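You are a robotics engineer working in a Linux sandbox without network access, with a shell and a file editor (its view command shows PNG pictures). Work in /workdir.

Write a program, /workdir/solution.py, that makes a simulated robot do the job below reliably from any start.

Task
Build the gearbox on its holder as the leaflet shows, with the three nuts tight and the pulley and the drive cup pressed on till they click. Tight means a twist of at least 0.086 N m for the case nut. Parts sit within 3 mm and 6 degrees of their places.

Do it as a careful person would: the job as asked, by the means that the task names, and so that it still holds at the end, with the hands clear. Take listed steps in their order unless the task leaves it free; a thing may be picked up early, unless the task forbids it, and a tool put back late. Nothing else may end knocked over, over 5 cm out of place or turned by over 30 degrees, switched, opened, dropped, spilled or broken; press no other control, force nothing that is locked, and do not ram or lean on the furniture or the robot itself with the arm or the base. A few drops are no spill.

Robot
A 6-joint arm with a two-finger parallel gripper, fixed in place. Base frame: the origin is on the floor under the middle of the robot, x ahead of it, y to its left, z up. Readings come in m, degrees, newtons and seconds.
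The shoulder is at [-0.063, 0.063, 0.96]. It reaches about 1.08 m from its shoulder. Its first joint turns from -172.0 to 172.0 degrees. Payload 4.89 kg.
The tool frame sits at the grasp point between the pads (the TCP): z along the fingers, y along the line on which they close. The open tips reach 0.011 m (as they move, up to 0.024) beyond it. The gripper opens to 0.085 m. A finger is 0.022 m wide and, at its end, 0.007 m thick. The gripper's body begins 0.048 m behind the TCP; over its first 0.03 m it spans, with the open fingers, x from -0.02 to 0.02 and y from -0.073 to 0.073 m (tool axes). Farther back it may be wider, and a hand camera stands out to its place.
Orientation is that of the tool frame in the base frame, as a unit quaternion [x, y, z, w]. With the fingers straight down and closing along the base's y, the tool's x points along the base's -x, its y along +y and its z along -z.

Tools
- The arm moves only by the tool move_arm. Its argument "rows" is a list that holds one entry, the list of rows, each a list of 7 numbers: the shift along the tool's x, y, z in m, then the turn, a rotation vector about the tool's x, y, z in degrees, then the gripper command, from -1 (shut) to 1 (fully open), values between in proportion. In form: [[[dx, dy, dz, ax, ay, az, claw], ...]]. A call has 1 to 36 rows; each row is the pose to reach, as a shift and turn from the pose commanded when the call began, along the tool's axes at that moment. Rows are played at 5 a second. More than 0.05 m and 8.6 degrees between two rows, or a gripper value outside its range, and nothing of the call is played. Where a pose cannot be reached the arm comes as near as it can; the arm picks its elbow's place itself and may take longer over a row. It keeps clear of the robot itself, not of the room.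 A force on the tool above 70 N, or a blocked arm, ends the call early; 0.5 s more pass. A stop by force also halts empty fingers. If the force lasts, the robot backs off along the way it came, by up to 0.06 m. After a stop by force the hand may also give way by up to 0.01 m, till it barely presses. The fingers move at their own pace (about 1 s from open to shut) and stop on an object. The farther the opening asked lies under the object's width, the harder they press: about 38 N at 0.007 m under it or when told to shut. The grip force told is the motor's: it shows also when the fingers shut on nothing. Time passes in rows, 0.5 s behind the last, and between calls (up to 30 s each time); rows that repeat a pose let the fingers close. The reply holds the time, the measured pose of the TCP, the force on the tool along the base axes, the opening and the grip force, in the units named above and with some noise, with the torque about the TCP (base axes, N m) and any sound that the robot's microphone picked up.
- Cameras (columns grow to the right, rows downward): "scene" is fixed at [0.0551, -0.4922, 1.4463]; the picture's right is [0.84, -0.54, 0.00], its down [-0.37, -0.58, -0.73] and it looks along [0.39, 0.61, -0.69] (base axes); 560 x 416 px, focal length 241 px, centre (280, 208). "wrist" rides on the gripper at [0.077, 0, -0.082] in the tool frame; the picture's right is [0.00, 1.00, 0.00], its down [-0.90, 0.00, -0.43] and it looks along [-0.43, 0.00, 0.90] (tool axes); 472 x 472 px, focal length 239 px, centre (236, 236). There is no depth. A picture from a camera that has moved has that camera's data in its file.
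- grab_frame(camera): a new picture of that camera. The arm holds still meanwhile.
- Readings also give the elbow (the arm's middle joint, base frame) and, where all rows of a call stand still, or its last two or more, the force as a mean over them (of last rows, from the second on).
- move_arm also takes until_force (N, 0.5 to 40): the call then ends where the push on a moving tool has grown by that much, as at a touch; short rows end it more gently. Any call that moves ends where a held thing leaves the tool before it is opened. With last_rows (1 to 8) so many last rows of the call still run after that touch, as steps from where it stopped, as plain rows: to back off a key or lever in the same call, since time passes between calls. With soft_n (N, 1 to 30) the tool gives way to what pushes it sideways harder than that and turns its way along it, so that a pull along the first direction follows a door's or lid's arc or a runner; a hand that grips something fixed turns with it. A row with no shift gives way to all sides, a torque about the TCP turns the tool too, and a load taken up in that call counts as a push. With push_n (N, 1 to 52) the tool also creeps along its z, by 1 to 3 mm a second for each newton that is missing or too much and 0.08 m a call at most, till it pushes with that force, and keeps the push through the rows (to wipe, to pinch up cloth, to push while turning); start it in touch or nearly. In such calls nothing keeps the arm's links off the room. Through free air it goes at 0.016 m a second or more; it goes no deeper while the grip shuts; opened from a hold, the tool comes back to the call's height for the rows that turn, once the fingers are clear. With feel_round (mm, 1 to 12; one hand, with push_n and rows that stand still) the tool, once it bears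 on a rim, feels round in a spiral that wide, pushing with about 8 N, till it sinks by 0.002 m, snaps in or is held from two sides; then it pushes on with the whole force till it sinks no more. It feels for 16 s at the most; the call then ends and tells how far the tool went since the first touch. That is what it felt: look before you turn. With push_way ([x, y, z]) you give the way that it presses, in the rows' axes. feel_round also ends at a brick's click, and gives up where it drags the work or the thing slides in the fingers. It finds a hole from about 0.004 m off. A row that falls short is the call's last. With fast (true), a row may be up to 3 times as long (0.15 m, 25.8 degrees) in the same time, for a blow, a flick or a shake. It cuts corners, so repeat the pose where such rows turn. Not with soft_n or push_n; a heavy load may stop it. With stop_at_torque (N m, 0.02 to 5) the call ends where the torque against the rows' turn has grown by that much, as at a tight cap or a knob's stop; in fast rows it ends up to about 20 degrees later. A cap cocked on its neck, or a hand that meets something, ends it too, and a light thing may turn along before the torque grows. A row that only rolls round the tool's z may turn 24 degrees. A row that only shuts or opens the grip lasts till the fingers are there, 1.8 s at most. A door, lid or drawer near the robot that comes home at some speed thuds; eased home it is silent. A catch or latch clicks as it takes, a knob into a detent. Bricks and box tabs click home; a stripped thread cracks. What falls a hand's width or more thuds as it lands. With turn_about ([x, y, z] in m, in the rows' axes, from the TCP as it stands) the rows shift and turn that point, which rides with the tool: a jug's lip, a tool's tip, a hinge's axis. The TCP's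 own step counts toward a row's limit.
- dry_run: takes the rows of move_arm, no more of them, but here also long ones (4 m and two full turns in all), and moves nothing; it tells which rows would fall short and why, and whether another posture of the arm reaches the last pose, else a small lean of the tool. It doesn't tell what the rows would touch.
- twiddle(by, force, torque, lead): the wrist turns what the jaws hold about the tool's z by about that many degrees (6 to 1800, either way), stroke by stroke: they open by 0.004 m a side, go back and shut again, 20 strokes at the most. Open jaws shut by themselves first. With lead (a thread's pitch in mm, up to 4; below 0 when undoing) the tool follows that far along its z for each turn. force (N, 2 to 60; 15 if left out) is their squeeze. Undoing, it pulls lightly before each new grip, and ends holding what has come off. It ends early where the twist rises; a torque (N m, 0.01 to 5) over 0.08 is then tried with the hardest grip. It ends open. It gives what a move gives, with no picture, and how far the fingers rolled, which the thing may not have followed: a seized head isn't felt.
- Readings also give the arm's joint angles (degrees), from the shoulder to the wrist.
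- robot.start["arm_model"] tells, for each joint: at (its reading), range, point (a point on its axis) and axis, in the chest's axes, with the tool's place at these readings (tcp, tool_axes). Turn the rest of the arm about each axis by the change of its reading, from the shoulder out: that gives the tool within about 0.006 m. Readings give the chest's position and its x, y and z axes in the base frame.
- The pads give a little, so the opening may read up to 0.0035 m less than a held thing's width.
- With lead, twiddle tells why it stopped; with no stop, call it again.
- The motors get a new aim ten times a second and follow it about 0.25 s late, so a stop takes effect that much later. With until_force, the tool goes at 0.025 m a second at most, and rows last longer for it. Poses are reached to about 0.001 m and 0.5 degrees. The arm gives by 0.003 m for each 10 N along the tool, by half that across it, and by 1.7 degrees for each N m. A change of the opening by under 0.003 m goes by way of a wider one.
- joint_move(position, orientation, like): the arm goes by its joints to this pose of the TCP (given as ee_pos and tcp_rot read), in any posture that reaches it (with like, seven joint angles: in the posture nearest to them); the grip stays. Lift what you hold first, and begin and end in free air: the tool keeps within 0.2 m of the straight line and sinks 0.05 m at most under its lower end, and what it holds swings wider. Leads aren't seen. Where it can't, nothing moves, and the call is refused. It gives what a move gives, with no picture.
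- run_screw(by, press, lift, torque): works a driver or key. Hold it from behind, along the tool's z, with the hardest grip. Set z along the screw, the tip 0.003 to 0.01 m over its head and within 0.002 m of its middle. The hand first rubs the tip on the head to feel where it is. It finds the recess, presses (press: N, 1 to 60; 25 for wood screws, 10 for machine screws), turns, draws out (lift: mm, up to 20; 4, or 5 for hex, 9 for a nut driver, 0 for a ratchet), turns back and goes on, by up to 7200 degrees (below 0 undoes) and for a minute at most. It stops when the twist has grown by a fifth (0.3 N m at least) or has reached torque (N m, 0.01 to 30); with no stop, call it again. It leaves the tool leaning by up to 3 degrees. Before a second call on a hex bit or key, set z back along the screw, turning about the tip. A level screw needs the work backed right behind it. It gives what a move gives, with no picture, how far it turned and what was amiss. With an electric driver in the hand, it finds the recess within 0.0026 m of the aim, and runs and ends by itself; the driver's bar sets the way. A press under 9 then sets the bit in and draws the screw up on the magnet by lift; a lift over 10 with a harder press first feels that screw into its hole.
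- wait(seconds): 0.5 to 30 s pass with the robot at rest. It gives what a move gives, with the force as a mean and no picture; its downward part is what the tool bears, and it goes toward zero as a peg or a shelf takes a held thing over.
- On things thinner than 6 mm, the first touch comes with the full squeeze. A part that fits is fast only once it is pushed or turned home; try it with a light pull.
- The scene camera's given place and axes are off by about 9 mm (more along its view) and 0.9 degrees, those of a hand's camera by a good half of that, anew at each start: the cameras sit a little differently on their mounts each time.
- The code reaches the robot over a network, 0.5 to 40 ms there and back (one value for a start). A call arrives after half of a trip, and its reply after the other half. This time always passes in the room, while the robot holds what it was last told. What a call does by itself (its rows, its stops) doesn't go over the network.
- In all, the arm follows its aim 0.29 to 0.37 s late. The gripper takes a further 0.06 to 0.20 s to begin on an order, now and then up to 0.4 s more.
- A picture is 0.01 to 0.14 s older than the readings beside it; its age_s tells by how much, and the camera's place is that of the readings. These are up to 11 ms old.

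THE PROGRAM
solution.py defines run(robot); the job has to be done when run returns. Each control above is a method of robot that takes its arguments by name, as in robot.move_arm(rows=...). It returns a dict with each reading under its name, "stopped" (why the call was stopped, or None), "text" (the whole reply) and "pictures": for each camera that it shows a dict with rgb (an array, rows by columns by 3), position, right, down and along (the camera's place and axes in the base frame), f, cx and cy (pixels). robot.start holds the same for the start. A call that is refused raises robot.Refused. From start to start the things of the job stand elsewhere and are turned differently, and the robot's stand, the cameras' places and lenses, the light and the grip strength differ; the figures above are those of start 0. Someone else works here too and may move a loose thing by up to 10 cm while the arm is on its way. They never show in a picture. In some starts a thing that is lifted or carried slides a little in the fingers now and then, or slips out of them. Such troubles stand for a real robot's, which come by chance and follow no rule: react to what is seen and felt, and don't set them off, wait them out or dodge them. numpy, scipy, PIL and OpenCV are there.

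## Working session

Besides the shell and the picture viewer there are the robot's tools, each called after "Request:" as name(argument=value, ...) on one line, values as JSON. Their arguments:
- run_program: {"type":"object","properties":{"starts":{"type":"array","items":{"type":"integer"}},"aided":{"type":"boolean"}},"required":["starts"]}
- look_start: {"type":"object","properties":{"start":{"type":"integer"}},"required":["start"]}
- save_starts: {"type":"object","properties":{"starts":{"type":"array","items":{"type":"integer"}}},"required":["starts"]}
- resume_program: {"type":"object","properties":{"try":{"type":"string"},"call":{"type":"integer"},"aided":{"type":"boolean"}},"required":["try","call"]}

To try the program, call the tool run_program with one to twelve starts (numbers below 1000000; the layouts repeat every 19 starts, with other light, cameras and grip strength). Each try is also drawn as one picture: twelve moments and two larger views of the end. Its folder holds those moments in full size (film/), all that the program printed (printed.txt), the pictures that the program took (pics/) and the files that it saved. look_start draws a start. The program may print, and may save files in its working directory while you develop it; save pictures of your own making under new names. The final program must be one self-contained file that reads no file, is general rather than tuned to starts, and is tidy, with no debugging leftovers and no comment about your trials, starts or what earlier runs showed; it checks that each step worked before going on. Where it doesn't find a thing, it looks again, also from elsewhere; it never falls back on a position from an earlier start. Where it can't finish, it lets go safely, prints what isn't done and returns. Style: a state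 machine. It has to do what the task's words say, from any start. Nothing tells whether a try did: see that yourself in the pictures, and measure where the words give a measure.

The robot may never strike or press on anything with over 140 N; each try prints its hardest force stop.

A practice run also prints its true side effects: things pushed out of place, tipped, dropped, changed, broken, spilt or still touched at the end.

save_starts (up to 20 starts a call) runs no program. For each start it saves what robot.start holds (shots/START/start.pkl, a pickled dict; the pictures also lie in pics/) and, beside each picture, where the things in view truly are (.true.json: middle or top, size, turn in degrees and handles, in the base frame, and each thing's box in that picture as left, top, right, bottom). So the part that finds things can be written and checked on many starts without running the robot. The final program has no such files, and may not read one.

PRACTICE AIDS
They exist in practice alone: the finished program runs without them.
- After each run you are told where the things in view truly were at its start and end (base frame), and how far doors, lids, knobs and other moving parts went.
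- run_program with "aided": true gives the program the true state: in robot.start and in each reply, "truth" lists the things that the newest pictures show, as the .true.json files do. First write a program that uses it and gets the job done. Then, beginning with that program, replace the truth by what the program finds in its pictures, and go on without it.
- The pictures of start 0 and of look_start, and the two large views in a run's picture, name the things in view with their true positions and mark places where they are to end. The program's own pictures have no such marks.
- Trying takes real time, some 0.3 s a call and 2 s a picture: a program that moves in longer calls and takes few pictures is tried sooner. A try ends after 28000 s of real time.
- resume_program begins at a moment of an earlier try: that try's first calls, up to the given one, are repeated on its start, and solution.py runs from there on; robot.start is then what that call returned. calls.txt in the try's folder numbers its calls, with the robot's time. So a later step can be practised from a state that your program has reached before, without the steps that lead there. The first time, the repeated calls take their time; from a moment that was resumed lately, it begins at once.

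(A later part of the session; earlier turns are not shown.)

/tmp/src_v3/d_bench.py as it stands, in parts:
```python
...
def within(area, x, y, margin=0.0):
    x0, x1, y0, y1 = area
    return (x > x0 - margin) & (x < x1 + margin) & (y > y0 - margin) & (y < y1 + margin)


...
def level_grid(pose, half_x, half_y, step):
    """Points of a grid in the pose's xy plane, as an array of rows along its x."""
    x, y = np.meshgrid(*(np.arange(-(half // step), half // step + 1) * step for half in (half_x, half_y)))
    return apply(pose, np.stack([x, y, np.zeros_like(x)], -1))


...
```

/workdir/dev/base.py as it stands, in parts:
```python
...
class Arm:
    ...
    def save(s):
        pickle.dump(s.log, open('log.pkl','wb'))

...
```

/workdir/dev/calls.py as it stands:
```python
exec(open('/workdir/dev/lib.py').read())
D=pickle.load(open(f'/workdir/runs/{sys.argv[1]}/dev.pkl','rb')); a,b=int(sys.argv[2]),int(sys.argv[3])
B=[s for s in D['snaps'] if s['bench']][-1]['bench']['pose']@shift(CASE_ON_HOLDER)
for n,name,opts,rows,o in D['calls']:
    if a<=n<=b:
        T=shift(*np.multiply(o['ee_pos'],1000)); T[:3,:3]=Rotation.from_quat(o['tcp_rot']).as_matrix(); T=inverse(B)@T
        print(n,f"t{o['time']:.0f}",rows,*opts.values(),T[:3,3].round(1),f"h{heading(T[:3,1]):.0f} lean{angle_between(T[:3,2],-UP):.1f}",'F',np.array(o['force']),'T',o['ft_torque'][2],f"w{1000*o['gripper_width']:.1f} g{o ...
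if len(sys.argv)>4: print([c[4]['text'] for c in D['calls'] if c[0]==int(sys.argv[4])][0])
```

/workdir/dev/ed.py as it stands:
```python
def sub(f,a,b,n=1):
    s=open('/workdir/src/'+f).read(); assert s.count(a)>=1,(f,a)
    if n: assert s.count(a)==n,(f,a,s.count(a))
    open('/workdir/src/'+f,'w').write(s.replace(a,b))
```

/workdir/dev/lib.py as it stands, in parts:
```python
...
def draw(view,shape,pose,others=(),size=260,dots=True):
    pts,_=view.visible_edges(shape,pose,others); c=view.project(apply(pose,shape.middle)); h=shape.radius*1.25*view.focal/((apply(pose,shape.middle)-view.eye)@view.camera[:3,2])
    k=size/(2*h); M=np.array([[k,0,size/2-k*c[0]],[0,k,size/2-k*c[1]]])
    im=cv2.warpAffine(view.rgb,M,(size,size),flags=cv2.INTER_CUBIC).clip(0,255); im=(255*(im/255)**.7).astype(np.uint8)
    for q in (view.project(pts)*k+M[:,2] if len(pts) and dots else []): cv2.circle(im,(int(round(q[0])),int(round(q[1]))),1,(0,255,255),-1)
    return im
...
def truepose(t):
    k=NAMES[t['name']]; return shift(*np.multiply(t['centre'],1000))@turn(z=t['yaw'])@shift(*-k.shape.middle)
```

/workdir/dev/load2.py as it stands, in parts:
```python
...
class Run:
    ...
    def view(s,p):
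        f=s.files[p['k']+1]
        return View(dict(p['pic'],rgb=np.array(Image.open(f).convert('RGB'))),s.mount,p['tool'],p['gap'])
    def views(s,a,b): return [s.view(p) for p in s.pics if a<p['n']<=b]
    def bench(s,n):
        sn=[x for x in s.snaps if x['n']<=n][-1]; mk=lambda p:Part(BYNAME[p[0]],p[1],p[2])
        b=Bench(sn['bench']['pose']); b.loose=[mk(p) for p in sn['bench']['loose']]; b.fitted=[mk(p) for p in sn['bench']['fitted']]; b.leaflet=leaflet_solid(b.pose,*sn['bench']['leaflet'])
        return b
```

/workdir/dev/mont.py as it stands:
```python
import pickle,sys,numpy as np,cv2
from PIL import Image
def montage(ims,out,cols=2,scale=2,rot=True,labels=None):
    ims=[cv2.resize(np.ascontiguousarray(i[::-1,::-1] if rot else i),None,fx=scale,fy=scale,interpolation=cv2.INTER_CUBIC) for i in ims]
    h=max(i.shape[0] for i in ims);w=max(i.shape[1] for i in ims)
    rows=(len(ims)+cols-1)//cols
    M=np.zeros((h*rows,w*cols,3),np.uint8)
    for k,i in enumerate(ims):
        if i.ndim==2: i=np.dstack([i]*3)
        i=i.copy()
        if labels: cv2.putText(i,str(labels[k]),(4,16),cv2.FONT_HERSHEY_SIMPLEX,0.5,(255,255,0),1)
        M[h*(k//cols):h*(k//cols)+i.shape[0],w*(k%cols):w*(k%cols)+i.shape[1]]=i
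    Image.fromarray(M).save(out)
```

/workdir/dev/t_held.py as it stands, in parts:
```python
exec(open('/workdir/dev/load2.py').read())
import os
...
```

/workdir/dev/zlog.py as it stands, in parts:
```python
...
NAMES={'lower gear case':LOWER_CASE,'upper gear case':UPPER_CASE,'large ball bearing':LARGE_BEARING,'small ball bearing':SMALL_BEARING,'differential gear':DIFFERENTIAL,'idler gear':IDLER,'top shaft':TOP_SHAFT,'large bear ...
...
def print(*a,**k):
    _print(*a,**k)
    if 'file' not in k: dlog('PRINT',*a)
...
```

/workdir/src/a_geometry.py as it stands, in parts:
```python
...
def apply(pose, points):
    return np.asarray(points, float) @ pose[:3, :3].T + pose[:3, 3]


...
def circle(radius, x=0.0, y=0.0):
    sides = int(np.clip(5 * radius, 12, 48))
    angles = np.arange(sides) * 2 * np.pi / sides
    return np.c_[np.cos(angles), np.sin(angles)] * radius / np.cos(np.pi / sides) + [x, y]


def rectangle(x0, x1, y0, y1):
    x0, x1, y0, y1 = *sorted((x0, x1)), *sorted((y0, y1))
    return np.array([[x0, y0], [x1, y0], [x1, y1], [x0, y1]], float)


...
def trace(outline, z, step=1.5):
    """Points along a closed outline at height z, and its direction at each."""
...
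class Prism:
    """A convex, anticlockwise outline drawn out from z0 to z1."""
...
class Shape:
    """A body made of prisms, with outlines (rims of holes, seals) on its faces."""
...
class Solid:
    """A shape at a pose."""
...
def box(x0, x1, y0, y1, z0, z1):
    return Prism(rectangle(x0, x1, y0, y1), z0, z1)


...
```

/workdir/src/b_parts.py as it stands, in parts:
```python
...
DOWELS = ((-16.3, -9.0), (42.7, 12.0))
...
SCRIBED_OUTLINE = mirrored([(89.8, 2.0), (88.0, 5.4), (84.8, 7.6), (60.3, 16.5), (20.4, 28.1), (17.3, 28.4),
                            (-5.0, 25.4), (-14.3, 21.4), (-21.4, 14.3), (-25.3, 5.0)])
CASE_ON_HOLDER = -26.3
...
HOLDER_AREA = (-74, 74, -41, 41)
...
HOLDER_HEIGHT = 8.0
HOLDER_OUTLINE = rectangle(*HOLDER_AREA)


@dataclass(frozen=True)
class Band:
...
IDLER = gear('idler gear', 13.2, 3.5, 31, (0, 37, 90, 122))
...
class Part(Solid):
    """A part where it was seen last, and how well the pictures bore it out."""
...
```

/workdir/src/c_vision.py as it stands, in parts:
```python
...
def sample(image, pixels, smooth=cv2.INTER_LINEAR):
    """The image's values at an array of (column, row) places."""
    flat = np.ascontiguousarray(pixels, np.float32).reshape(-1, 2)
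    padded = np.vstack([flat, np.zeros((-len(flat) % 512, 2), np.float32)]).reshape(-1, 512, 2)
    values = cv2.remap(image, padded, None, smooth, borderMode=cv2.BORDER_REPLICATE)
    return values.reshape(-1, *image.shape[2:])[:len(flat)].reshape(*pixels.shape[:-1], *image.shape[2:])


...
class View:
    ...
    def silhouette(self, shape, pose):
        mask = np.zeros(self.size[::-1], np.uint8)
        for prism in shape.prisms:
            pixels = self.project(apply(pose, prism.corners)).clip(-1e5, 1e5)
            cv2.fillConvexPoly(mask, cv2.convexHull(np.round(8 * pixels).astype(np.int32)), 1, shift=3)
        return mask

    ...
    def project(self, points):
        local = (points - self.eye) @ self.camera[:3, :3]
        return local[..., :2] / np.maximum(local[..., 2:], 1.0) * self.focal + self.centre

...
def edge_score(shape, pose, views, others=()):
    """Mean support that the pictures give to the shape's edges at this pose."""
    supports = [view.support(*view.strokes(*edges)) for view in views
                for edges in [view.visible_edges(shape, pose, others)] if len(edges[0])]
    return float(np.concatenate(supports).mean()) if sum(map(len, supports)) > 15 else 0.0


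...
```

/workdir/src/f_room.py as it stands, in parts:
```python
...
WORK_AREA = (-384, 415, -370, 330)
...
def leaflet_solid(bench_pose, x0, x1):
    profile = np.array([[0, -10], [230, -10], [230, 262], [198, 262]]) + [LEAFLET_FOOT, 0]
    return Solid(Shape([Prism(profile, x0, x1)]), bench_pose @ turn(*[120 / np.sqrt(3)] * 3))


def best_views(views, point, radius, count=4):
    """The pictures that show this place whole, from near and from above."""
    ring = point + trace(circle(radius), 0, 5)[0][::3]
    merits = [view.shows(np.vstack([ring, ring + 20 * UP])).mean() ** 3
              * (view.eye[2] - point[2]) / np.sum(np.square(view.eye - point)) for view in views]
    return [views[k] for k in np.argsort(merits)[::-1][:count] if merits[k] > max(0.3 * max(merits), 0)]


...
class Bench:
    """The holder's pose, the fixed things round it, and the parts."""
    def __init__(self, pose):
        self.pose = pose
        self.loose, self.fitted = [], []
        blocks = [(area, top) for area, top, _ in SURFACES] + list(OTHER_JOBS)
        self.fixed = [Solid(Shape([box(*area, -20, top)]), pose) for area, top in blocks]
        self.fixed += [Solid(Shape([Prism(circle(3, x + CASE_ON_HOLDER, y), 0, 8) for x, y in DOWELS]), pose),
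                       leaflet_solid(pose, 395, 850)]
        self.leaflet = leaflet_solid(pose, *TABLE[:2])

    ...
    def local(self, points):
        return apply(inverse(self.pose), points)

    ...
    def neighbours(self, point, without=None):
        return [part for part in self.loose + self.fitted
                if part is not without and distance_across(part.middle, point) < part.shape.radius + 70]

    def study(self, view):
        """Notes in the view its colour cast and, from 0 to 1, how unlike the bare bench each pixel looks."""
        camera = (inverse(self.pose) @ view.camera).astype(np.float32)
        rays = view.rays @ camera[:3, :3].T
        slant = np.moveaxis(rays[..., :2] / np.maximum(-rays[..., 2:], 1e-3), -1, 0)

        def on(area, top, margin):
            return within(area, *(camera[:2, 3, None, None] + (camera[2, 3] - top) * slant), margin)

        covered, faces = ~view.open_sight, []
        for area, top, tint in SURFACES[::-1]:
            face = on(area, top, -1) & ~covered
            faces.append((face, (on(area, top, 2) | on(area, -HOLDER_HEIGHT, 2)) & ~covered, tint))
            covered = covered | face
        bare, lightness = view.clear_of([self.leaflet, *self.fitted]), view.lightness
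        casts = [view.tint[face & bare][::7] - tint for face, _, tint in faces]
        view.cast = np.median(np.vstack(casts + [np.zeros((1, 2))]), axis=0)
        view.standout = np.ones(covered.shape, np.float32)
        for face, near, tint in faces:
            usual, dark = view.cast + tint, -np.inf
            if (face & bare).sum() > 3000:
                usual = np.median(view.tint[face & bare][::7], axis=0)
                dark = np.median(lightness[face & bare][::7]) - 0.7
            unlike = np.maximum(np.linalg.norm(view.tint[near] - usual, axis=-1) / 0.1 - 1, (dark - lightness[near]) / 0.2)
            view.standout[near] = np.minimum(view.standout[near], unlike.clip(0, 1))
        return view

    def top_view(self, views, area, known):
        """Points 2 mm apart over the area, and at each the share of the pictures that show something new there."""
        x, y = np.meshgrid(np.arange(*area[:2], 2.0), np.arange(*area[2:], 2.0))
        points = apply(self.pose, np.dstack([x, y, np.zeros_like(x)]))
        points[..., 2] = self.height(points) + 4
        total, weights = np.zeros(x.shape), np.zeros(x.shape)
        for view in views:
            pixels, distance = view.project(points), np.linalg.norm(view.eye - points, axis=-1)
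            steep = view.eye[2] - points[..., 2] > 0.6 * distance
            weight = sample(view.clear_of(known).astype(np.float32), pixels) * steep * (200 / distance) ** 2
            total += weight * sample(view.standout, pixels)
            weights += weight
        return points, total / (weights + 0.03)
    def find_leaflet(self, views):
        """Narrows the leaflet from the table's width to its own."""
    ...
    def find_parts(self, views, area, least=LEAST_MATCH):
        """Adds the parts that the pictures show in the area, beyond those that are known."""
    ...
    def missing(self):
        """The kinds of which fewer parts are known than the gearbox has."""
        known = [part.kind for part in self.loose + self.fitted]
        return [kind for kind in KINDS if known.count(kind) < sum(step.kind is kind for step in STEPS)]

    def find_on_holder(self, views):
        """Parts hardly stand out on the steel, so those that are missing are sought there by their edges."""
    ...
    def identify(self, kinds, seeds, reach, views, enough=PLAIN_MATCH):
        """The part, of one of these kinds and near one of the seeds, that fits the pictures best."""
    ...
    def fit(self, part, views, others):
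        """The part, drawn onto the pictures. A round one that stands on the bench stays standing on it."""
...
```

View /workdir/runs/022_start113/film.png

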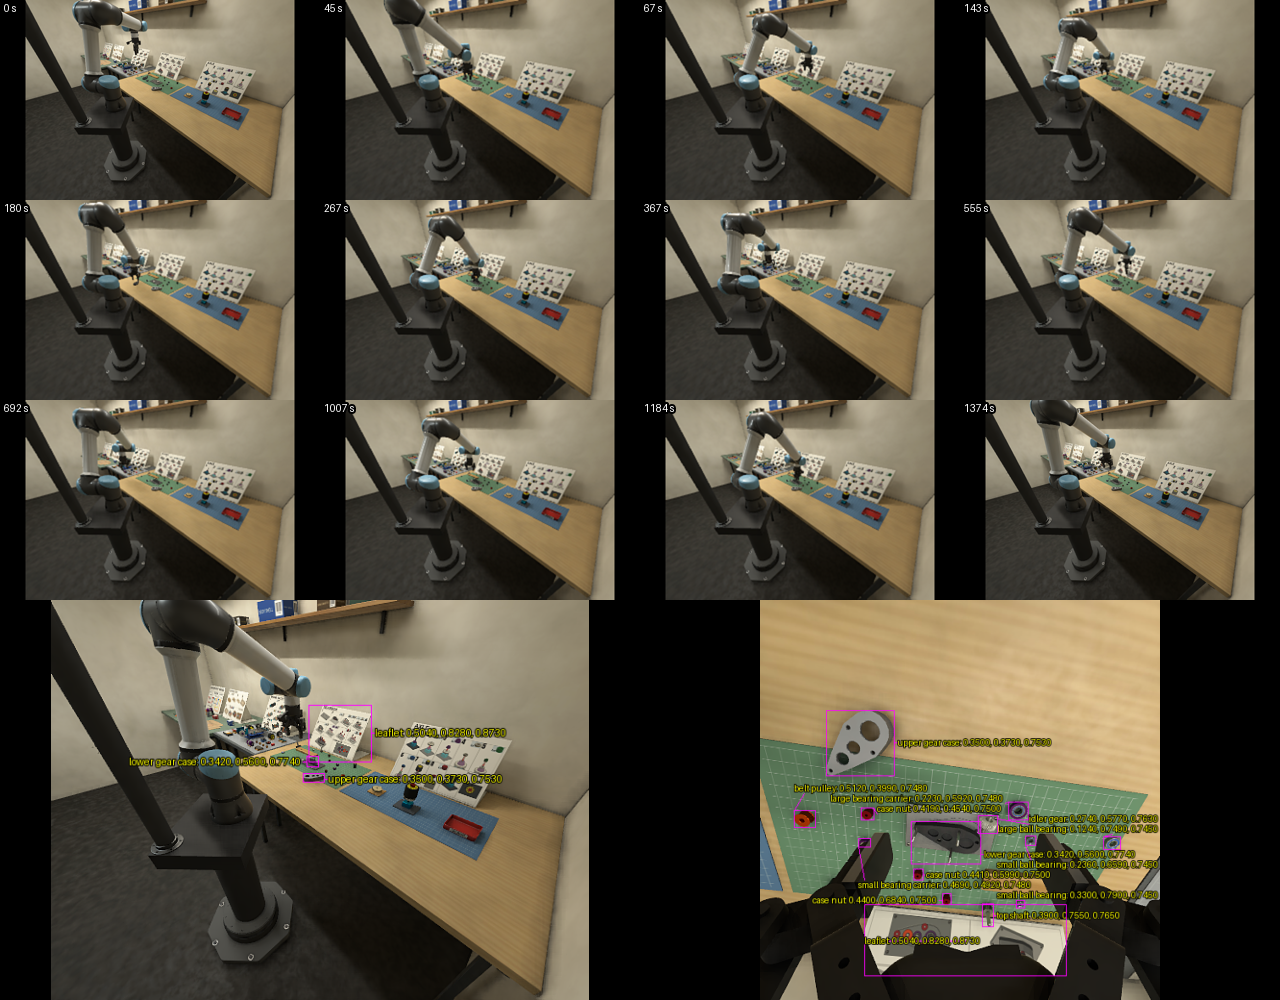

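```bash
cd /workdir; cat dev/load2.py; cat dev/lib.py; cat dev/zlog.py; python dev/calls.py 022_start113 64 72
```

```text
exec(open('/workdir/dev/lib.py').read())
from PIL import Image
import resource
BYNAME={k.name:k for k in KINDS}
def rss(): return resource.getrusage(resource.RUSAGE_SELF).ru_maxrss/1024
class Run:
    def __init__(s,name):
        s.dir=f'/workdir/runs/{name}'; s.D=pickle.load(open(s.dir+'/dev.pkl','rb')); s.snaps=s.D['snaps']; s.pics=s.D['pics']
        s.mount=s.snaps[-1]['mount']; s.files=sorted(glob.glob(s.dir+'/pics/*_wrist.png'),key=lambda f:int(f.split('/')[-1].split('_')[0])); assert len(s.files)==len(s.pics)+1,(len(s.files),len(s.pics))
    def view(s,p):
        f=s.files[p['k']+1]
        return View(dict(p['pic'],rgb=np.array(Image.open(f).convert('RGB'))),s.mount,p['tool'],p['gap'])
    def views(s,a,b): return [s.view(p) for p in s.pics if a<p['n']<=b]
    def bench(s,n):
        sn=[x for x in s.snaps if x['n']<=n][-1]; mk=lambda p:Part(BYNAME[p[0]],p[1],p[2])
        b=Bench(sn['bench']['pose']); b.loose=[mk(p) for p in sn['bench']['loose']]; b.fitted=[mk(p) for p in sn['bench']['fitted']]; b.leaflet=leaflet_solid(b.pose,*sn['bench']['leaflet'])
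        return b
import sys,pickle,time,json,glob;sys.path.insert(0,'/workdir/dev')
exec(''.join(open(f).read() for f in sorted(glob.glob('/workdir/src/[a-y]_*.py'))))
from mont import montage
np.set_printoptions(suppress=True,precision=2,linewidth=200)
def start(s): return pickle.load(open(f'/workdir/shots/{s}/start.pkl','rb'))
def truth(s):
    T={}
    for c in('scene','wrist'):
        for t in json.load(open(f'/workdir/shots/{s}/pics/000_{c}.true.json'))['things']: T[(t['name'],tuple(t['centre']))]=t
    return list(T.values())
def draw(view,shape,pose,others=(),size=260,dots=True):
    pts,_=view.visible_edges(shape,pose,others); c=view.project(apply(pose,shape.middle)); h=shape.radius*1.25*view.focal/((apply(pose,shape.middle)-view.eye)@view.camera[:3,2])
    k=size/(2*h); M=np.array([[k,0,size/2-k*c[0]],[0,k,size/2-k*c[1]]])
    im=cv2.warpAffine(view.rgb,M,(size,size),flags=cv2.INTER_CUBIC).clip(0,255); im=(255*(im/255)**.7).astype(np.uint8)
    for q in (view.project(pts)*k+M[:,2] if len(pts) and dots else []): cv2.circle(im,(int(round(q[0])),int(round(q[1]))),1,(0,255,255),-1)
    return im
NAMES={'lower gear case':LOWER_CASE,'upper gear case':UPPER_CASE,'large ball bearing':LARGE_BEARING,'small ball bearing':SMALL_BEARING,'differential gear':DIFFERENTIAL,'idler gear':IDLER,'top shaft':TOP_SHAFT,'large bearing carrier':LARGE_CARRIER,'small bearing carrier':SMALL_CARRIER,'case nut':NUT,'belt pulley':PULLEY,'drive cup':DRIVE_CUP}
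SETS=sorted(glob.glob('/workdir/runs/01[145]_start*'),key=lambda d:int(d.split('start')[-1]))
def load(d):
    D=pickle.load(open(d+'/log.pkl','rb')); m,h=pickle.load(open(d+'/cal.pkl','rb'))
    V=[View(l['pic'],m,l['tool'],l['gap']) for l in D['log']]
    T=[]
    for l in D['log']:
        for t in l['truth']:
            if t['name'] in NAMES and not any(u['name']==t['name'] and np.linalg.norm(np.subtract(u['centre'],t['centre']))<.004 for u in T): T.append(t)
    return D,V,h,T
def truepose(t):
    k=NAMES[t['name']]; return shift(*np.multiply(t['centre'],1000))@turn(z=t['yaw'])@shift(*-k.shape.middle)


# ================= dev logging (not part of the final program)
import pickle, time, traceback, base64, re
np.set_printoptions(suppress=True, precision=1, linewidth=200)
NAMES={'lower gear case':LOWER_CASE,'upper gear case':UPPER_CASE,'large ball bearing':LARGE_BEARING,'small ball bearing':SMALL_BEARING,'differential gear':DIFFERENTIAL,'idler gear':IDLER,'top shaft':TOP_SHAFT,'large bearing carrier':LARGE_CARRIER,'small bearing carrier':SMALL_CARRIER,'case nut':NUT,'belt pulley':PULLEY,'drive cup':DRIVE_CUP}
BYNAME={k.name:k for k in KINDS}
DEV=dict(n=0,pics=[],truth=[],snaps=[],calls=[],state='',job=None)
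LOGF=open('dev.txt','w')
def dlog(*a):
    print(*a,file=LOGF,flush=True)
_print=print
def print(*a,**k):
    _print(*a,**k)
    if 'file' not in k: dlog('PRINT',*a)
class Spy:
    def __init__(s,robot): s.r=robot; s.start=robot.start; s.Refused=robot.Refused
    def __getattr__(s,name):
        f=getattr(s.r,name)
        def g(**k):
            DEV['n']+=1; o=f(**k)
            if o.get('truth'): DEV['truth']=o['truth']
            if name!='grab_frame':
                opts={a:b for a,b in k.items() if a!='rows'}
                heard=re.findall(r'heard[^\n]*',o.get('text',''))
                DEV['calls'].append((DEV['n'],name,opts,len(k['rows'][0]) if 'rows' in k else 0,{a:o.get(a) for a in('time','ee_pos','tcp_rot','force','ft_torque','gripper_width','grasp_force','stopped','text')}))
                j=DEV['job']
                if (o.get('stopped') or heard or 'push_n' in opts or opts.get('stop_at_torque',0)>.07) and j and j.bench is not None:
                    p=apply(inverse(j.bench.case),np.multiply(o['ee_pos'],1000))
                    dlog(f"    #{DEV['n']} {opts} tcp {p} F {np.array(o['force'])} Tz {o['ft_torque'][2]} w {1000*o['gripper_width']:.1f} {str(o.get('stopped'))[:150]} {heard or ''}")
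            return o
        return g
def true_of(kind,near):
    c=[t for t in DEV['truth'] if NAMES.get(t['name']) is kind]
    return min(c,key=lambda t:np.linalg.norm(np.multiply(t['centre'],1000)-near),default=None)
def err(kind,pose,frame=None):
    m=apply(pose,kind.shape.middle); t=true_of(kind,m)
    if not t: return 'no truth'
    e=m-np.multiply(t['centre'],1000)
    if frame is not None: e=e@frame[:3,:3]
    return f"err {e} tilt {t.get('tilt')}"+('' if kind.is_round else f" yaw {wrap(heading(pose[:3,0])-t['yaw']):.1f}")
def pp(part): return (part.kind.name,part.pose,part.likeness)
def snapshot(job,state):
    h=job.hand; b=h.bench
    return dict(n=DEV['n'],state=state.name,mount=h.mount,lens=h.lens,aim=h.aim,gap=h.gap,kind=h.kind and h.kind.name,held=h.held,
        bench=b and dict(pose=b.pose,loose=[pp(p) for p in b.loose],fitted=[pp(p) for p in b.fitted],leaflet=(b.leaflet.shape.low[2],b.leaflet.shape.high[2])),
        steps=[STEPS.index(s) for s in job.steps],part=job.part and pp(job.part),band=h.band and tuple(vars(h.band).values()),grasp=job.grasp and (tuple(vars(job.grasp.band).values()),job.grasp.closing,job.grasp.pitch,job.grasp.tips,job.grasp.cover,job.grasp.play),
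        plain={k:v for k,v in vars(job).items() if isinstance(v,(int,float,bool,np.ndarray,type(None))) and k not in('part','grasp')},
        hplain={k:v for k,v in vars(h).items() if isinstance(v,(int,float,bool,np.ndarray,type(None))) and k not in('kind','bench','band')})
def restore(job,s):
    h=job.hand; h.aim,h.gap=s['aim'],s['gap']; vars(h).update(s['hplain']); h.kind=BYNAME.get(s['kind'])
    mk=lambda p:Part(BYNAME[p[0]],p[1],p[2])
    if s['bench']:
        b=h.bench=Bench(s['bench']['pose']); b.loose=[mk(p) for p in s['bench']['loose']]; b.fitted=[mk(p) for p in s['bench']['fitted']]; b.leaflet=leaflet_solid(b.pose,*s['bench']['leaflet'])
    job.steps=[STEPS[i] for i in s['steps']]; vars(job).update(s['plain'])
    if s['part']: job.part=next((p for p in h.bench.loose if np.allclose(p.pose,s['part'][1])),mk(s['part']))
    if s['grasp']: job.grasp=Grasp(Band(*s['grasp'][0]),*s['grasp'][1:])
    h.band=s['band'] and Band(*s['band'])
    DEV['n']=s['n']
_look=Hand.look
def look(self):
    o=self.robot.grab_frame(camera='wrist'); pic=dict(o['pictures']['wrist'])
    class R: grab_frame=staticmethod(lambda camera:o)
    r,self.robot=self.robot,R
    try: v=_look(self)
    finally: self.robot=r
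    pic.pop('rgb'); DEV['pics'].append(dict(n=DEV['n'],state=DEV['state'],pic=pic,tool=self.pose,gap=self.width,truth=o.get('truth'),kind=self.kind and self.kind.name,held=self.held,k=len(DEV['pics'])))
    return v
Hand.look=look
def wrap_method(cls,name,after):
    f=getattr(cls,name)
    def g(self,*a,**k):
        r=f(self,*a,**k); after(self,r,*a); return r
    setattr(cls,name,g)
def dump():
    pickle.dump({k:DEV[k] for k in('pics','snaps','calls')}|dict(start={k:v for k,v in DEV['job'].robot.start.items() if k!='pictures'}),open('dev.pkl','wb'))
def wrap_state(st):
    name=st.name.lower(); f=getattr(Job,name)
    def g(self):
        DEV['state']=name; DEV['snaps'].append(snapshot(self,st)); t=time.process_time()
        dlog(f"#{DEV['n']} t={self.hand.reading['time']:.0f} {st.name} {self.step if self.steps else ''} tries {self.tries}"+(f" [{self.part.kind.name} {self.bench.local(self.part.middle)} lean {self.part.lean:.0f} w{self.grasp.band.width} p{self.grasp.pitch} c{self.grasp.cover or 0:.1f} play {self.grasp.play:.0f} aside {self.aside}]" if name=='pick' else ''))
        try: r=f(self)
        finally:
            if time.process_time()-t>8: dlog(f'    cpu {time.process_time()-t:.0f}')
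        if name in('survey','look_around'):
            odd=[]
            for p in self.bench.loose:
                t=true_of(p.kind,p.middle); e=np.linalg.norm(np.multiply(t['centre'],1000)-p.middle) if t else 99
                if (p.kind is self.step.kind or p.lean>3 or p.likeness<.85 or 2<e<12): odd.append(f"{p.kind.name} {self.bench.local(p.middle).round()} lean {p.lean:.0f}/{t and t['tilt']} like {p.likeness:.2f} e {e:.1f}")
            dlog(f'    {len(self.bench.loose)} loose: '+'; '.join(odd)+f' missing {[k.name for k in self.bench.missing()]}')
            tr={}
            for q in DEV['pics'][-20:]:
                if q['n']>DEV['snaps'][-1]['n']:
                    for t in q['truth'] or []:
                        if NAMES.get(t['name']) is self.step.kind: tr[tuple(self.bench.local(np.multiply(t['centre'],1000)).round())]=t['tilt']
            dlog('    TRUE',[(np.array(a),b) for a,b in tr.items()])
        if len(DEV['snaps'])%6==0: dump()
        if STOP and STOP(self,st,r): return State.END
        return r
    setattr(Job,name,g)
for st in State:
    if st is not State.END: wrap_state(st)
wrap_method(Bench,'refit',lambda b,r,part,views:dlog(f"    refit moved {r.middle-part.middle} like {r.likeness:.2f} lean {r.lean:.1f} {err(r.kind,r.pose)}"))
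wrap_method(Hand,'pick',lambda h,r,*a:dlog(f"    gripped w {h.width:.1f}"))
wrap_method(Hand,'look_at_held',lambda h,r:h.kind and dlog(f"    held {apply(h.held,[h.kind.grip_x,0,0])} axis {100*h.held[:3,2]} w {h.width:.1f} {err(h.kind,h.pose@h.held,h.pose)}"))
wrap_method(Hand,'feel',lambda h,r,*a:dlog(f'    felt {r:.1f}'))
def run(robot):
    if RESUME: robot.start.update(RESUME['start'])
    job=DEV['job']=Job(Spy(robot))
    try:
        if RESUME:
            restore(job,RESUME['snap']); job.run(State[RESUME['snap']['state']])
        else: job.run()
    except Exception:
        print(traceback.format_exc()[-1500:])
    finally:
        dlog('calls',DEV['n'],'time',job.hand.reading['time'],'cpu',time.process_time()); dump()
64 t147 17 6 [-162.3  -28.2   13.4] h-158 lean1.1 F [-0.3 -0.3 -0.6] T -0.02 w67.2 g0.0 
65 t148 2 [-162.2  -28.1   13.5] h-158 lean1.1 F [ 0.5 -0.3 -0.1] T 0.01 w53.4 g29.2 
66 t151 8 [-162.8  -28.    25.3] h-158 lean1.1 F [ 0.2 -0.4  0.2] T 0.0 w53.4 g29.1 
67 t157 27 [18.1  0.9 47.2] h90 lean0.4 F [-0.1  1.4  8.1] T 0.02 w53.4 g29.4 
69 t159 8 [17.4  0.6 43.6] h90 lean0.4 F [-1.7 -2.7 32.6] T 0.06 w54.3 g29.6 
70 t162 9 [17.2 -1.1 57.6] h90 lean0.5 F [ 0.9 -0.4 -0.5] T 0.0 w54.3 g29.8 
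71 t164 8 [17.1  0.2 71.4] h90 lean0.2 F [ 0.  -0.6 -0.4] T -0.04 w54.3 g29.5 
```

```bash
cd /workdir; cat > /tmp/a1.py <<'E'
exec(open('/workdir/dev/load2.py').read())
R=Run('022_start113'); b=R.bench(56)
ps=[p for p in R.pics if 16<p['n']<=56]
tr={}
for p in ps:
    for t in p['truth'] or []:
        if t['name'] in NAMES: tr[(t['name'],tuple(b.local(np.multiply(t['centre'],1000)).round()))]=t
for k,t in tr.items(): print(k[0],np.array(k[1]),t['tilt'])
t=[t for k,t in tr.items() if k[0]=='idler gear'][0]
V=R.views(16,56)
for v in V: b.study(v)
pose=truepose(t)
bv=best_views(V,apply(pose,IDLER.shape.middle),IDLER.radius)
print([V.index(v) for v in bv],len(V))
ims=[draw(v,IDLER.shape,pose,dots=False) for v in V[-4:]]+[draw(v,IDLER.shape,pose) for v in V[-4:]]
Image.fromarray(np.vstack([np.hstack(ims[:4]),np.hstack(ims[4:])])).save('/tmp/a1.png')
p=b.fit(Part(IDLER,pose),bv,b.neighbours(pose[:3,3]))
print(p.likeness,edge_score(IDLER.shape,p.pose,bv),b.local(p.middle),p.lean)
seeds = apply(b.pose, [[x, y, 0] for x in (-56, -19, 19, 56) for y in (-20, 20)])
part=b.identify([IDLER],seeds,28,V,0.5)
print(part.likeness,b.local(part.middle),part.lean,edge_score(IDLER.shape, part.pose, best_views(V, part.middle, IDLER.radius),b.neighbours(part.middle)))
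E
python /tmp/a1.py
```

```text
lower gear case [-194.  -15.   12.] 0
upper gear case [ 144. -121.    3.] 2
large ball bearing [-282.  -17.   -5.] 0
small ball bearing [-345.  -39.   -7.] 0
large bearing carrier [-101.  -57.   -2.] 0
small ball bearing [-166.  159.   -5.] 0
idler gear [-11. -19.  13.] 90
top shaft [-99. 176.  15.] 0
case nut [ 48. 103.   0.] 0
small bearing carrier [143.  47.  -2.] 0
small bearing carrier [120.  99.  -2.] 0
case nut [135. -15.   0.] 0
case nut [-13. 162.   0.] 0
belt pulley [240.  12.  -2.] 0
drive cup [208. 155.   5.] 0
differential gear [-285.  119.   14.] 29
[17, 18, 16, 19] 20
0.31038634554972055 0.22610966059166368 [-11.76 -19.92  13.71] 4.1677593436891645
0.4664184710716659 [-10.1  -18.51  13.84] 89.8698952744401 0.4063599015275201
```

View /tmp/a1.png

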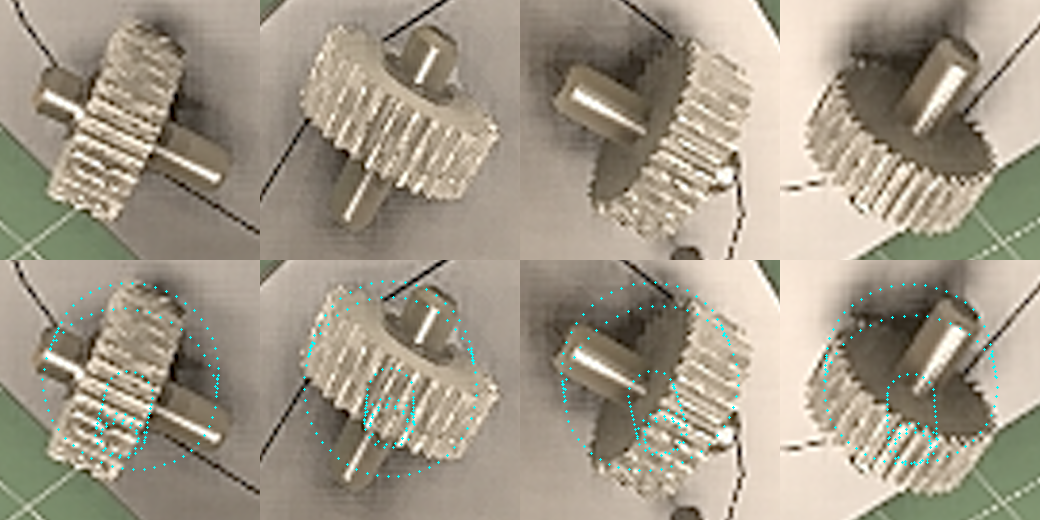

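```bash
cd /workdir; nproc; free -g | head -2; ls -d runs/*/ | while read d; do [ -f $d/dev.pkl ] && echo -n "$(basename $d) "; done; echo; grep -l "" runs/*/dev.txt | while read f; do grep -m1 "loose:" $f | grep -o "missing \[.*\]" | grep -v "\[\]" | sed "s|^|$f |"; done; df -h /workdir | tail -1
```

```text
2
               total        used        free      shared  buff/cache   available
Mem:               3           0           3           0           0           3
016_start0 016_start3 017_start0 017_start1 017_start11 017_start13 017_start16 017_start18 017_start2 017_start3 017_start4 017_start5 017_start7 017_start9 018_start1 018_start11 018_start13 018_start7 019_start38 019_start40 019_start45 019_start47 021_start76 021_start77 021_start80 021_start82 021_start83 021_start84 021_start86 021_start87 021_start88 021_start89 021_start90 021_start93 022_start100 022_start102 022_start104 022_start105 022_start108 022_start109 022_start110 022_start111 022_start113 022_start96 022_start97 022_start98 
runs/020_start68/dev.txt missing ['upper case']
runs/022_start100/dev.txt missing ['small bearing', 'top shaft']
runs/022_start113/dev.txt missing ['idler gear']
runs/022_start97/dev.txt missing ['upper case']
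/dev/vda        252G  4.5G   77G   6% /
```

```bash
cd /workdir; cat > /tmp/a2.py <<'E'
exec(open('/workdir/dev/load2.py').read())
rows=[]
for name in ('022_start113','022_start100','021_start87','021_start76'):
    R=Run(name); n=[s['n'] for s in R.snaps if s['state']=='CHOOSE'][0]; b=R.bench(n)
    V=R.views(16,n)[-4:]
    ims=[]
    for v in V:
        g=level_grid(b.pose,90,55,0.6)
        ims.append(sample(v.image,v.project(g))[::-1])
    rows.append(np.hstack(ims))
Image.fromarray(np.vstack(rows)).save('/tmp/a2.png')
E
python /tmp/a2.py
```

```text
(no output)
```

View /tmp/a2.png

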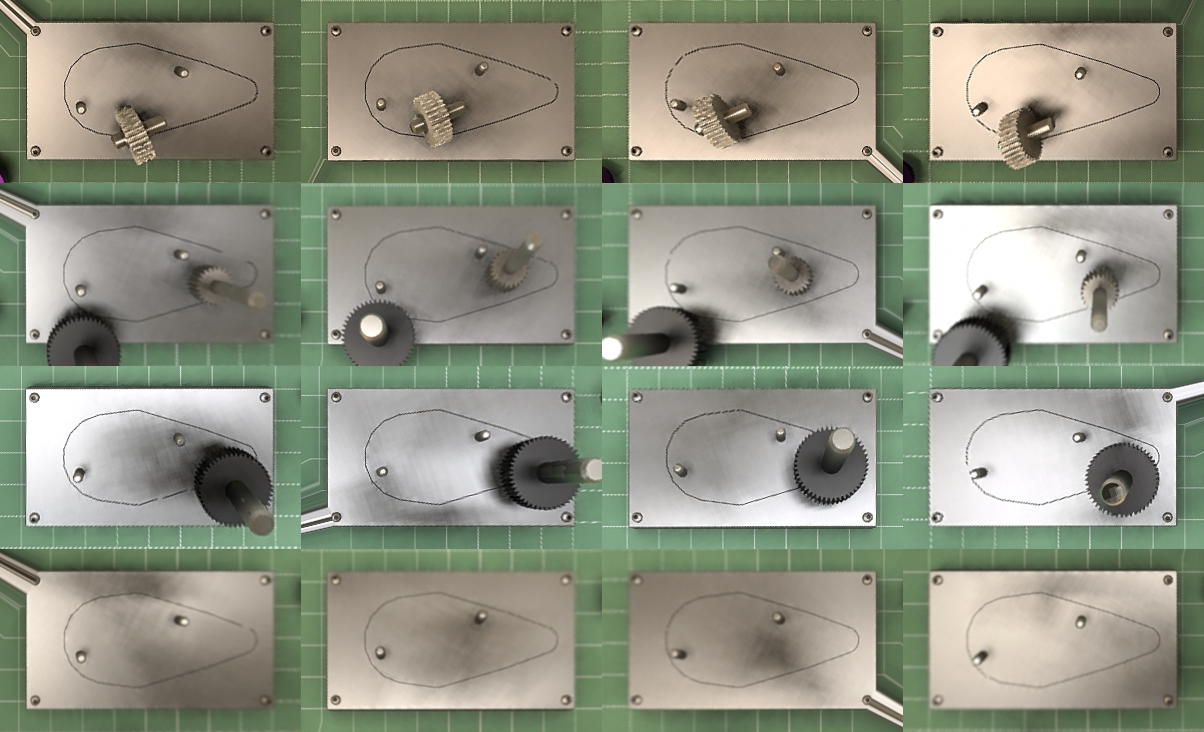

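```bash
cd /workdir; cp -r src /tmp/src_v4; cat > /tmp/a3.py <<'E'
exec(open('/workdir/dev/load2.py').read())
HOLDER_MARKS=Shape([Prism(circle(3.5, x + CASE_ON_HOLDER, y), 0, 8) for x, y in DOWELS]+[Prism(circle(4.5,x,y),0,1) for x in(-69,69) for y in(-36,36)])
def slope(view):
    l=view.lightness
    return np.hypot(*(cv2.Sobel(l,-1,dx,1-dx,ksize=3,scale=1/8) for dx in(1,0)))
def marks(view,b):
    m=view.silhouette(HOLDER_MARKS,b.pose)
    for o in (SCRIBED_OUTLINE+[CASE_ON_HOLDER,0],HOLDER_OUTLINE):
        cv2.polylines(m,[np.round(8*view.project(apply(b.pose,np.c_[o,np.zeros(len(o))]))).astype(np.int32)],True,1,shift=3)
    return cv2.dilate(m,np.ones((7,7)))>0
rows=[]
for name in sys.argv[1:]:
    R=Run(name); n=[s['n'] for s in R.snaps if s['state']=='CHOOSE'][0]; b=R.bench(n)
    V=R.views(16,n)[-4:]
    ims=[];st=[]
    for v in V:
        g=level_grid(b.pose,90,55,0.6); s=slope(v)*~marks(v,b)
        inside=v.silhouette(Shape([box(*HOLDER_AREA,0,0.1)]),b.pose)>0
        st.append(np.percentile(s[inside&~marks(v,b)],[50,90,99,99.9]))
        ims.append((sample(s,v.project(g))[::-1]*2550*1.5).clip(0,255).astype(np.uint8))
    print(name,(1000*np.array(st)).round().astype(int).tolist())
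    rows.append(np.hstack(ims))
Image.fromarray(np.vstack(rows)).save('/tmp/a3.png')
E
python /tmp/a3.py 022_start113 022_start100 021_start87 021_start76 021_start77 021_start80
```

```text
022_start113 [[6, 22, 218, 466], [6, 37, 252, 412], [6, 32, 226, 369], [6, 23, 223, 422]]
022_start100 [[6, 33, 239, 439], [6, 46, 235, 322], [7, 36, 201, 375], [6, 45, 265, 565]]
021_start87 [[8, 41, 318, 616], [7, 35, 328, 575], [8, 65, 405, 620], [8, 44, 358, 515]]
021_start76 [[7, 16, 29, 45], [6, 13, 23, 35], [6, 17, 32, 40], [6, 13, 22, 32]]
021_start77 [[6, 14, 25, 39], [5, 12, 22, 39], [5, 14, 27, 39], [5, 11, 20, 37]]
021_start80 [[6, 15, 28, 41], [6, 15, 27, 34], [6, 13, 23, 44], [5, 12, 24, 43]]
```

View /tmp/a3.png

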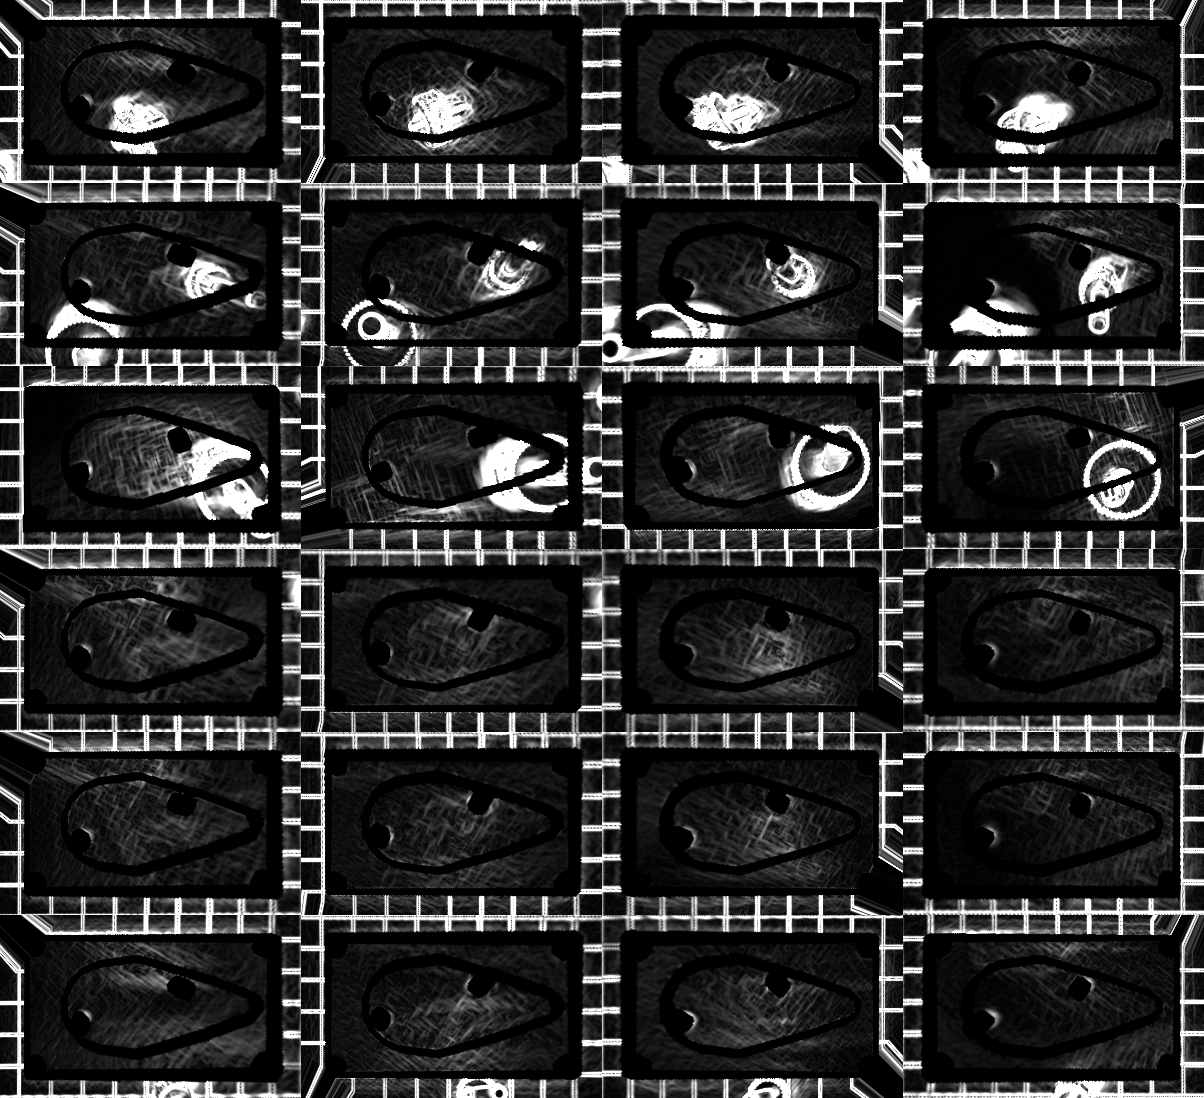

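```bash
cd /workdir; cat dev/ed.py; cat > /tmp/e1.py <<'E'
exec(open('/workdir/dev/ed.py').read())
sub('b_parts','''HOLDER_OUTLINE = rectangle(*HOLDER_AREA)
''','''HOLDER_OUTLINE = rectangle(*HOLDER_AREA)
HOLDER_PINS = Shape([Prism(circle(3, x + CASE_ON_HOLDER, y), 0, 8) for x, y in DOWELS]
                    + [Prism(circle(4, x, y), -1, 0) for x in (-69, 69) for y in (-36, 36)])
''')
sub('f_room','''        self.fixed += [Solid(Shape([Prism(circle(3, x + CASE_ON_HOLDER, y), 0, 8) for x, y in DOWELS]), pose),
                       leaflet_solid(pose, 395, 850)]
''','''        self.fixed += [Solid(HOLDER_PINS, pose), leaflet_solid(pose, 395, 850)]
''')
sub('f_room','''            view.standout[near] = np.minimum(view.standout[near], unlike.clip(0, 1))
        return view
''','''            view.standout[near] = np.minimum(view.standout[near], unlike.clip(0, 1))
        view.standout[self.among_edges(view, bare & on(HOLDER_AREA, 0, 0))] = 1
        return view

    def among_edges(self, view, steel):
        """The pixels among sharp edges that are not the holder's own; steel parts show on it by nothing else."""
        own = view.silhouette(HOLDER_PINS, self.pose)
        for outline in (SCRIBED_OUTLINE + [CASE_ON_HOLDER, 0], HOLDER_OUTLINE):
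            pixels = view.project(apply(self.pose, trace(outline, 0, 5)[0])).clip(-1e5, 1e5)
            cv2.polylines(own, [np.round(8 * pixels).astype(np.int32)], True, 1, shift=3)
        slope = np.hypot(*np.gradient(view.lightness))
        edges = steel & (slope > 0.075) & (cv2.dilate(own, np.ones((7, 7))) == 0)
        disc = cv2.getStructuringElement(cv2.MORPH_ELLIPSE, (13, 13))
        return cv2.morphologyEx(edges.astype(np.uint8), cv2.MORPH_CLOSE, disc) > 0
''')
E
python /tmp/e1.py; cat > dev/t_survey.py <<'E'
exec(open('/workdir/dev/load2.py').read())
import os
def one(name,show=False):
    R=Run(name); n=[s['n'] for s in R.snaps if s['state']=='CHOOSE'][0]; n0=[s['n'] for s in R.snaps if s['state']=='SURVEY'][0]
    b=Bench(R.bench(n).pose); V=R.views(n0,n); t0=time.time()
    for v in V: b.study(v)
    b.find_leaflet(V); b.find_parts(V,WORK_AREA); k=len(b.loose); b.find_on_holder(V)
    T={}
    for p in R.pics:
        if n0<p['n']<=n:
            for t in p['truth'] or []:
                if t['name'] in NAMES: T[(t['name'],tuple(np.round(t['centre'],2)))]=t
    out=[]
    for i,p in enumerate(b.loose):
        c=[np.linalg.norm(np.multiply(t['centre'],1000)-p.middle) for t in T.values() if NAMES[t['name']] is p.kind]
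        e=min(c,default=99); on=within(HOLDER_AREA,*b.local(p.middle)[:2],10)
        if on or e>2.5 or i>=k or p.likeness<0.72: out.append(f"{'HOLDER ' if on else ''}{'LATE ' if i>=k else ''}{p.kind.name} {b.local(p.middle).round()} lean {p.lean:.0f} like {p.likeness:.2f} e {e:.1f}")
    print(name,len(b.loose),'missing',[k.name for k in b.missing()],'; '.join(out),f'{time.time()-t0:.0f}s',flush=True)
for name in sys.argv[1:]:
    try: one(name)
    except Exception as e: print(name,'ERR',repr(e)[:100])
E
(OMP_NUM_THREADS=1 python dev/t_survey.py 022_start113 021_start87 017_start18 017_start5 > /tmp/s1.txt &  OMP_NUM_THREADS=1 python dev/t_survey.py 022_start100 018_start11 017_start11 022_start97 > /tmp/s2.txt; wait); cat /tmp/s1.txt /tmp/s2.txt
```

```text
def sub(f,a,b,n=1):
    s=open('/workdir/src/'+f).read(); assert s.count(a)>=1,(f,a)
    if n: assert s.count(a)==n,(f,a,s.count(a))
    open('/workdir/src/'+f,'w').write(s.replace(a,b))
022_start113 15 missing ['idler gear']  82s
021_start87 16 missing [] HOLDER differential gear [ 44. -10.  23.] lean 0 like 0.80 e 1.0 39s
017_start18 16 missing [] HOLDER LATE idler gear [34.  6. 16.] lean 0 like 0.51 e 0.7 42s
017_start5 16 missing [] HOLDER differential gear [-43. -39.  23.] lean 0 like 0.79 e 0.8; HOLDER LATE top shaft [28. -3. 23.] lean 0 like 0.59 e 0.8 37s
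022_start100 14 missing ['small bearing', 'top shaft'] HOLDER LATE differential gear [-42. -40.  23.] lean 0 like 0.75 e 0.5 83s
018_start11 16 missing [] HOLDER differential gear [ 44. -10.  23.] lean 0 like 0.78 e 0.9 43s
017_start11 16 missing [] HOLDER differential gear [ 44. -10.  23.] lean 0 like 0.78 e 0.8 45s
022_start97 15 missing ['upper case']  41sTraceback (most recent call last):
  File "/tmp/e1.py", line 2, in <module>
    sub('b_parts','''HOLDER_OUTLINE = rectangle(*HOLDER_AREA)
    ~~~^^^^^^^^^^^^^^^^^^^^^^^^^^^^^^^^^^^^^^^^^^^^^^^^^^^^^^
    ''','''HOLDER_OUTLINE = rectangle(*HOLDER_AREA)
    ^^^^^^^^^^^^^^^^^^^^^^^^^^^^^^^^^^^^^^^^^^^^^^^
    HOLDER_PINS = Shape([Prism(circle(3, x + CASE_ON_HOLDER, y), 0, 8) for x, y in DOWELS]
    ^^^^^^^^^^^^^^^^^^^^^^^^^^^^^^^^^^^^^^^^^^^^^^^^^^^^^^^^^^^^^^^^^^^^^^^^^^^^^^^^^^^^^^
                        + [Prism(circle(4, x, y), -1, 0) for x in (-69, 69) for y in (-36, 36)])
                        ^^^^^^^^^^^^^^^^^^^^^^^^^^^^^^^^^^^^^^^^^^^^^^^^^^^^^^^^^^^^^^^^^^^^^^^^
    ''')
    ^^^^
  File "<string>", line 2, in sub
FileNotFoundError: [Errno 2] No such file or directory: '/workdir/src/b_parts'
```

```bash
cd /workdir; sed -i "s/sub('b_parts'/sub('b_parts.py'/; s/sub('f_room'/sub('f_room.py'/" /tmp/e1.py; python /tmp/e1.py; (OMP_NUM_THREADS=1 python dev/t_survey.py 022_start113 021_start87 017_start18 017_start5 > /tmp/s1.txt &  OMP_NUM_THREADS=1 python dev/t_survey.py 022_start100 018_start11 017_start11 022_start97 > /tmp/s2.txt; wait); cat /tmp/s1.txt /tmp/s2.txt
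```

```text
022_start113 16 missing [] HOLDER idler gear [-10. -19.  14.] lean 90 like 0.75 e 1.4 54s
021_start87 16 missing [] HOLDER differential gear [ 44. -10.  23.] lean 0 like 0.85 e 1.0 43s
017_start18 16 missing [] HOLDER idler gear [34.  6. 15.] lean 0 like 0.71 e 0.8 49s
017_start5 16 missing [] HOLDER differential gear [-43. -39.  23.] lean 0 like 0.79 e 0.9; HOLDER top shaft [28. -4. 23.] lean 0 like 0.92 e 0.5 46s
022_start100 16 missing [] HOLDER differential gear [-42. -40.  23.] lean 0 like 0.72 e 0.6; HOLDER top shaft [28. -4. 23.] lean 0 like 0.69 e 0.6; small bearing [-39. -55.   0.] lean 91 like 0.67 e 5.8 51s
018_start11 16 missing [] HOLDER differential gear [ 44. -10.  23.] lean 0 like 0.83 e 0.9 48s
017_start11 16 missing [] HOLDER differential gear [ 44. -10.  23.] lean 0 like 0.83 e 0.8 45s
022_start97 15 missing ['upper case']  47s
```

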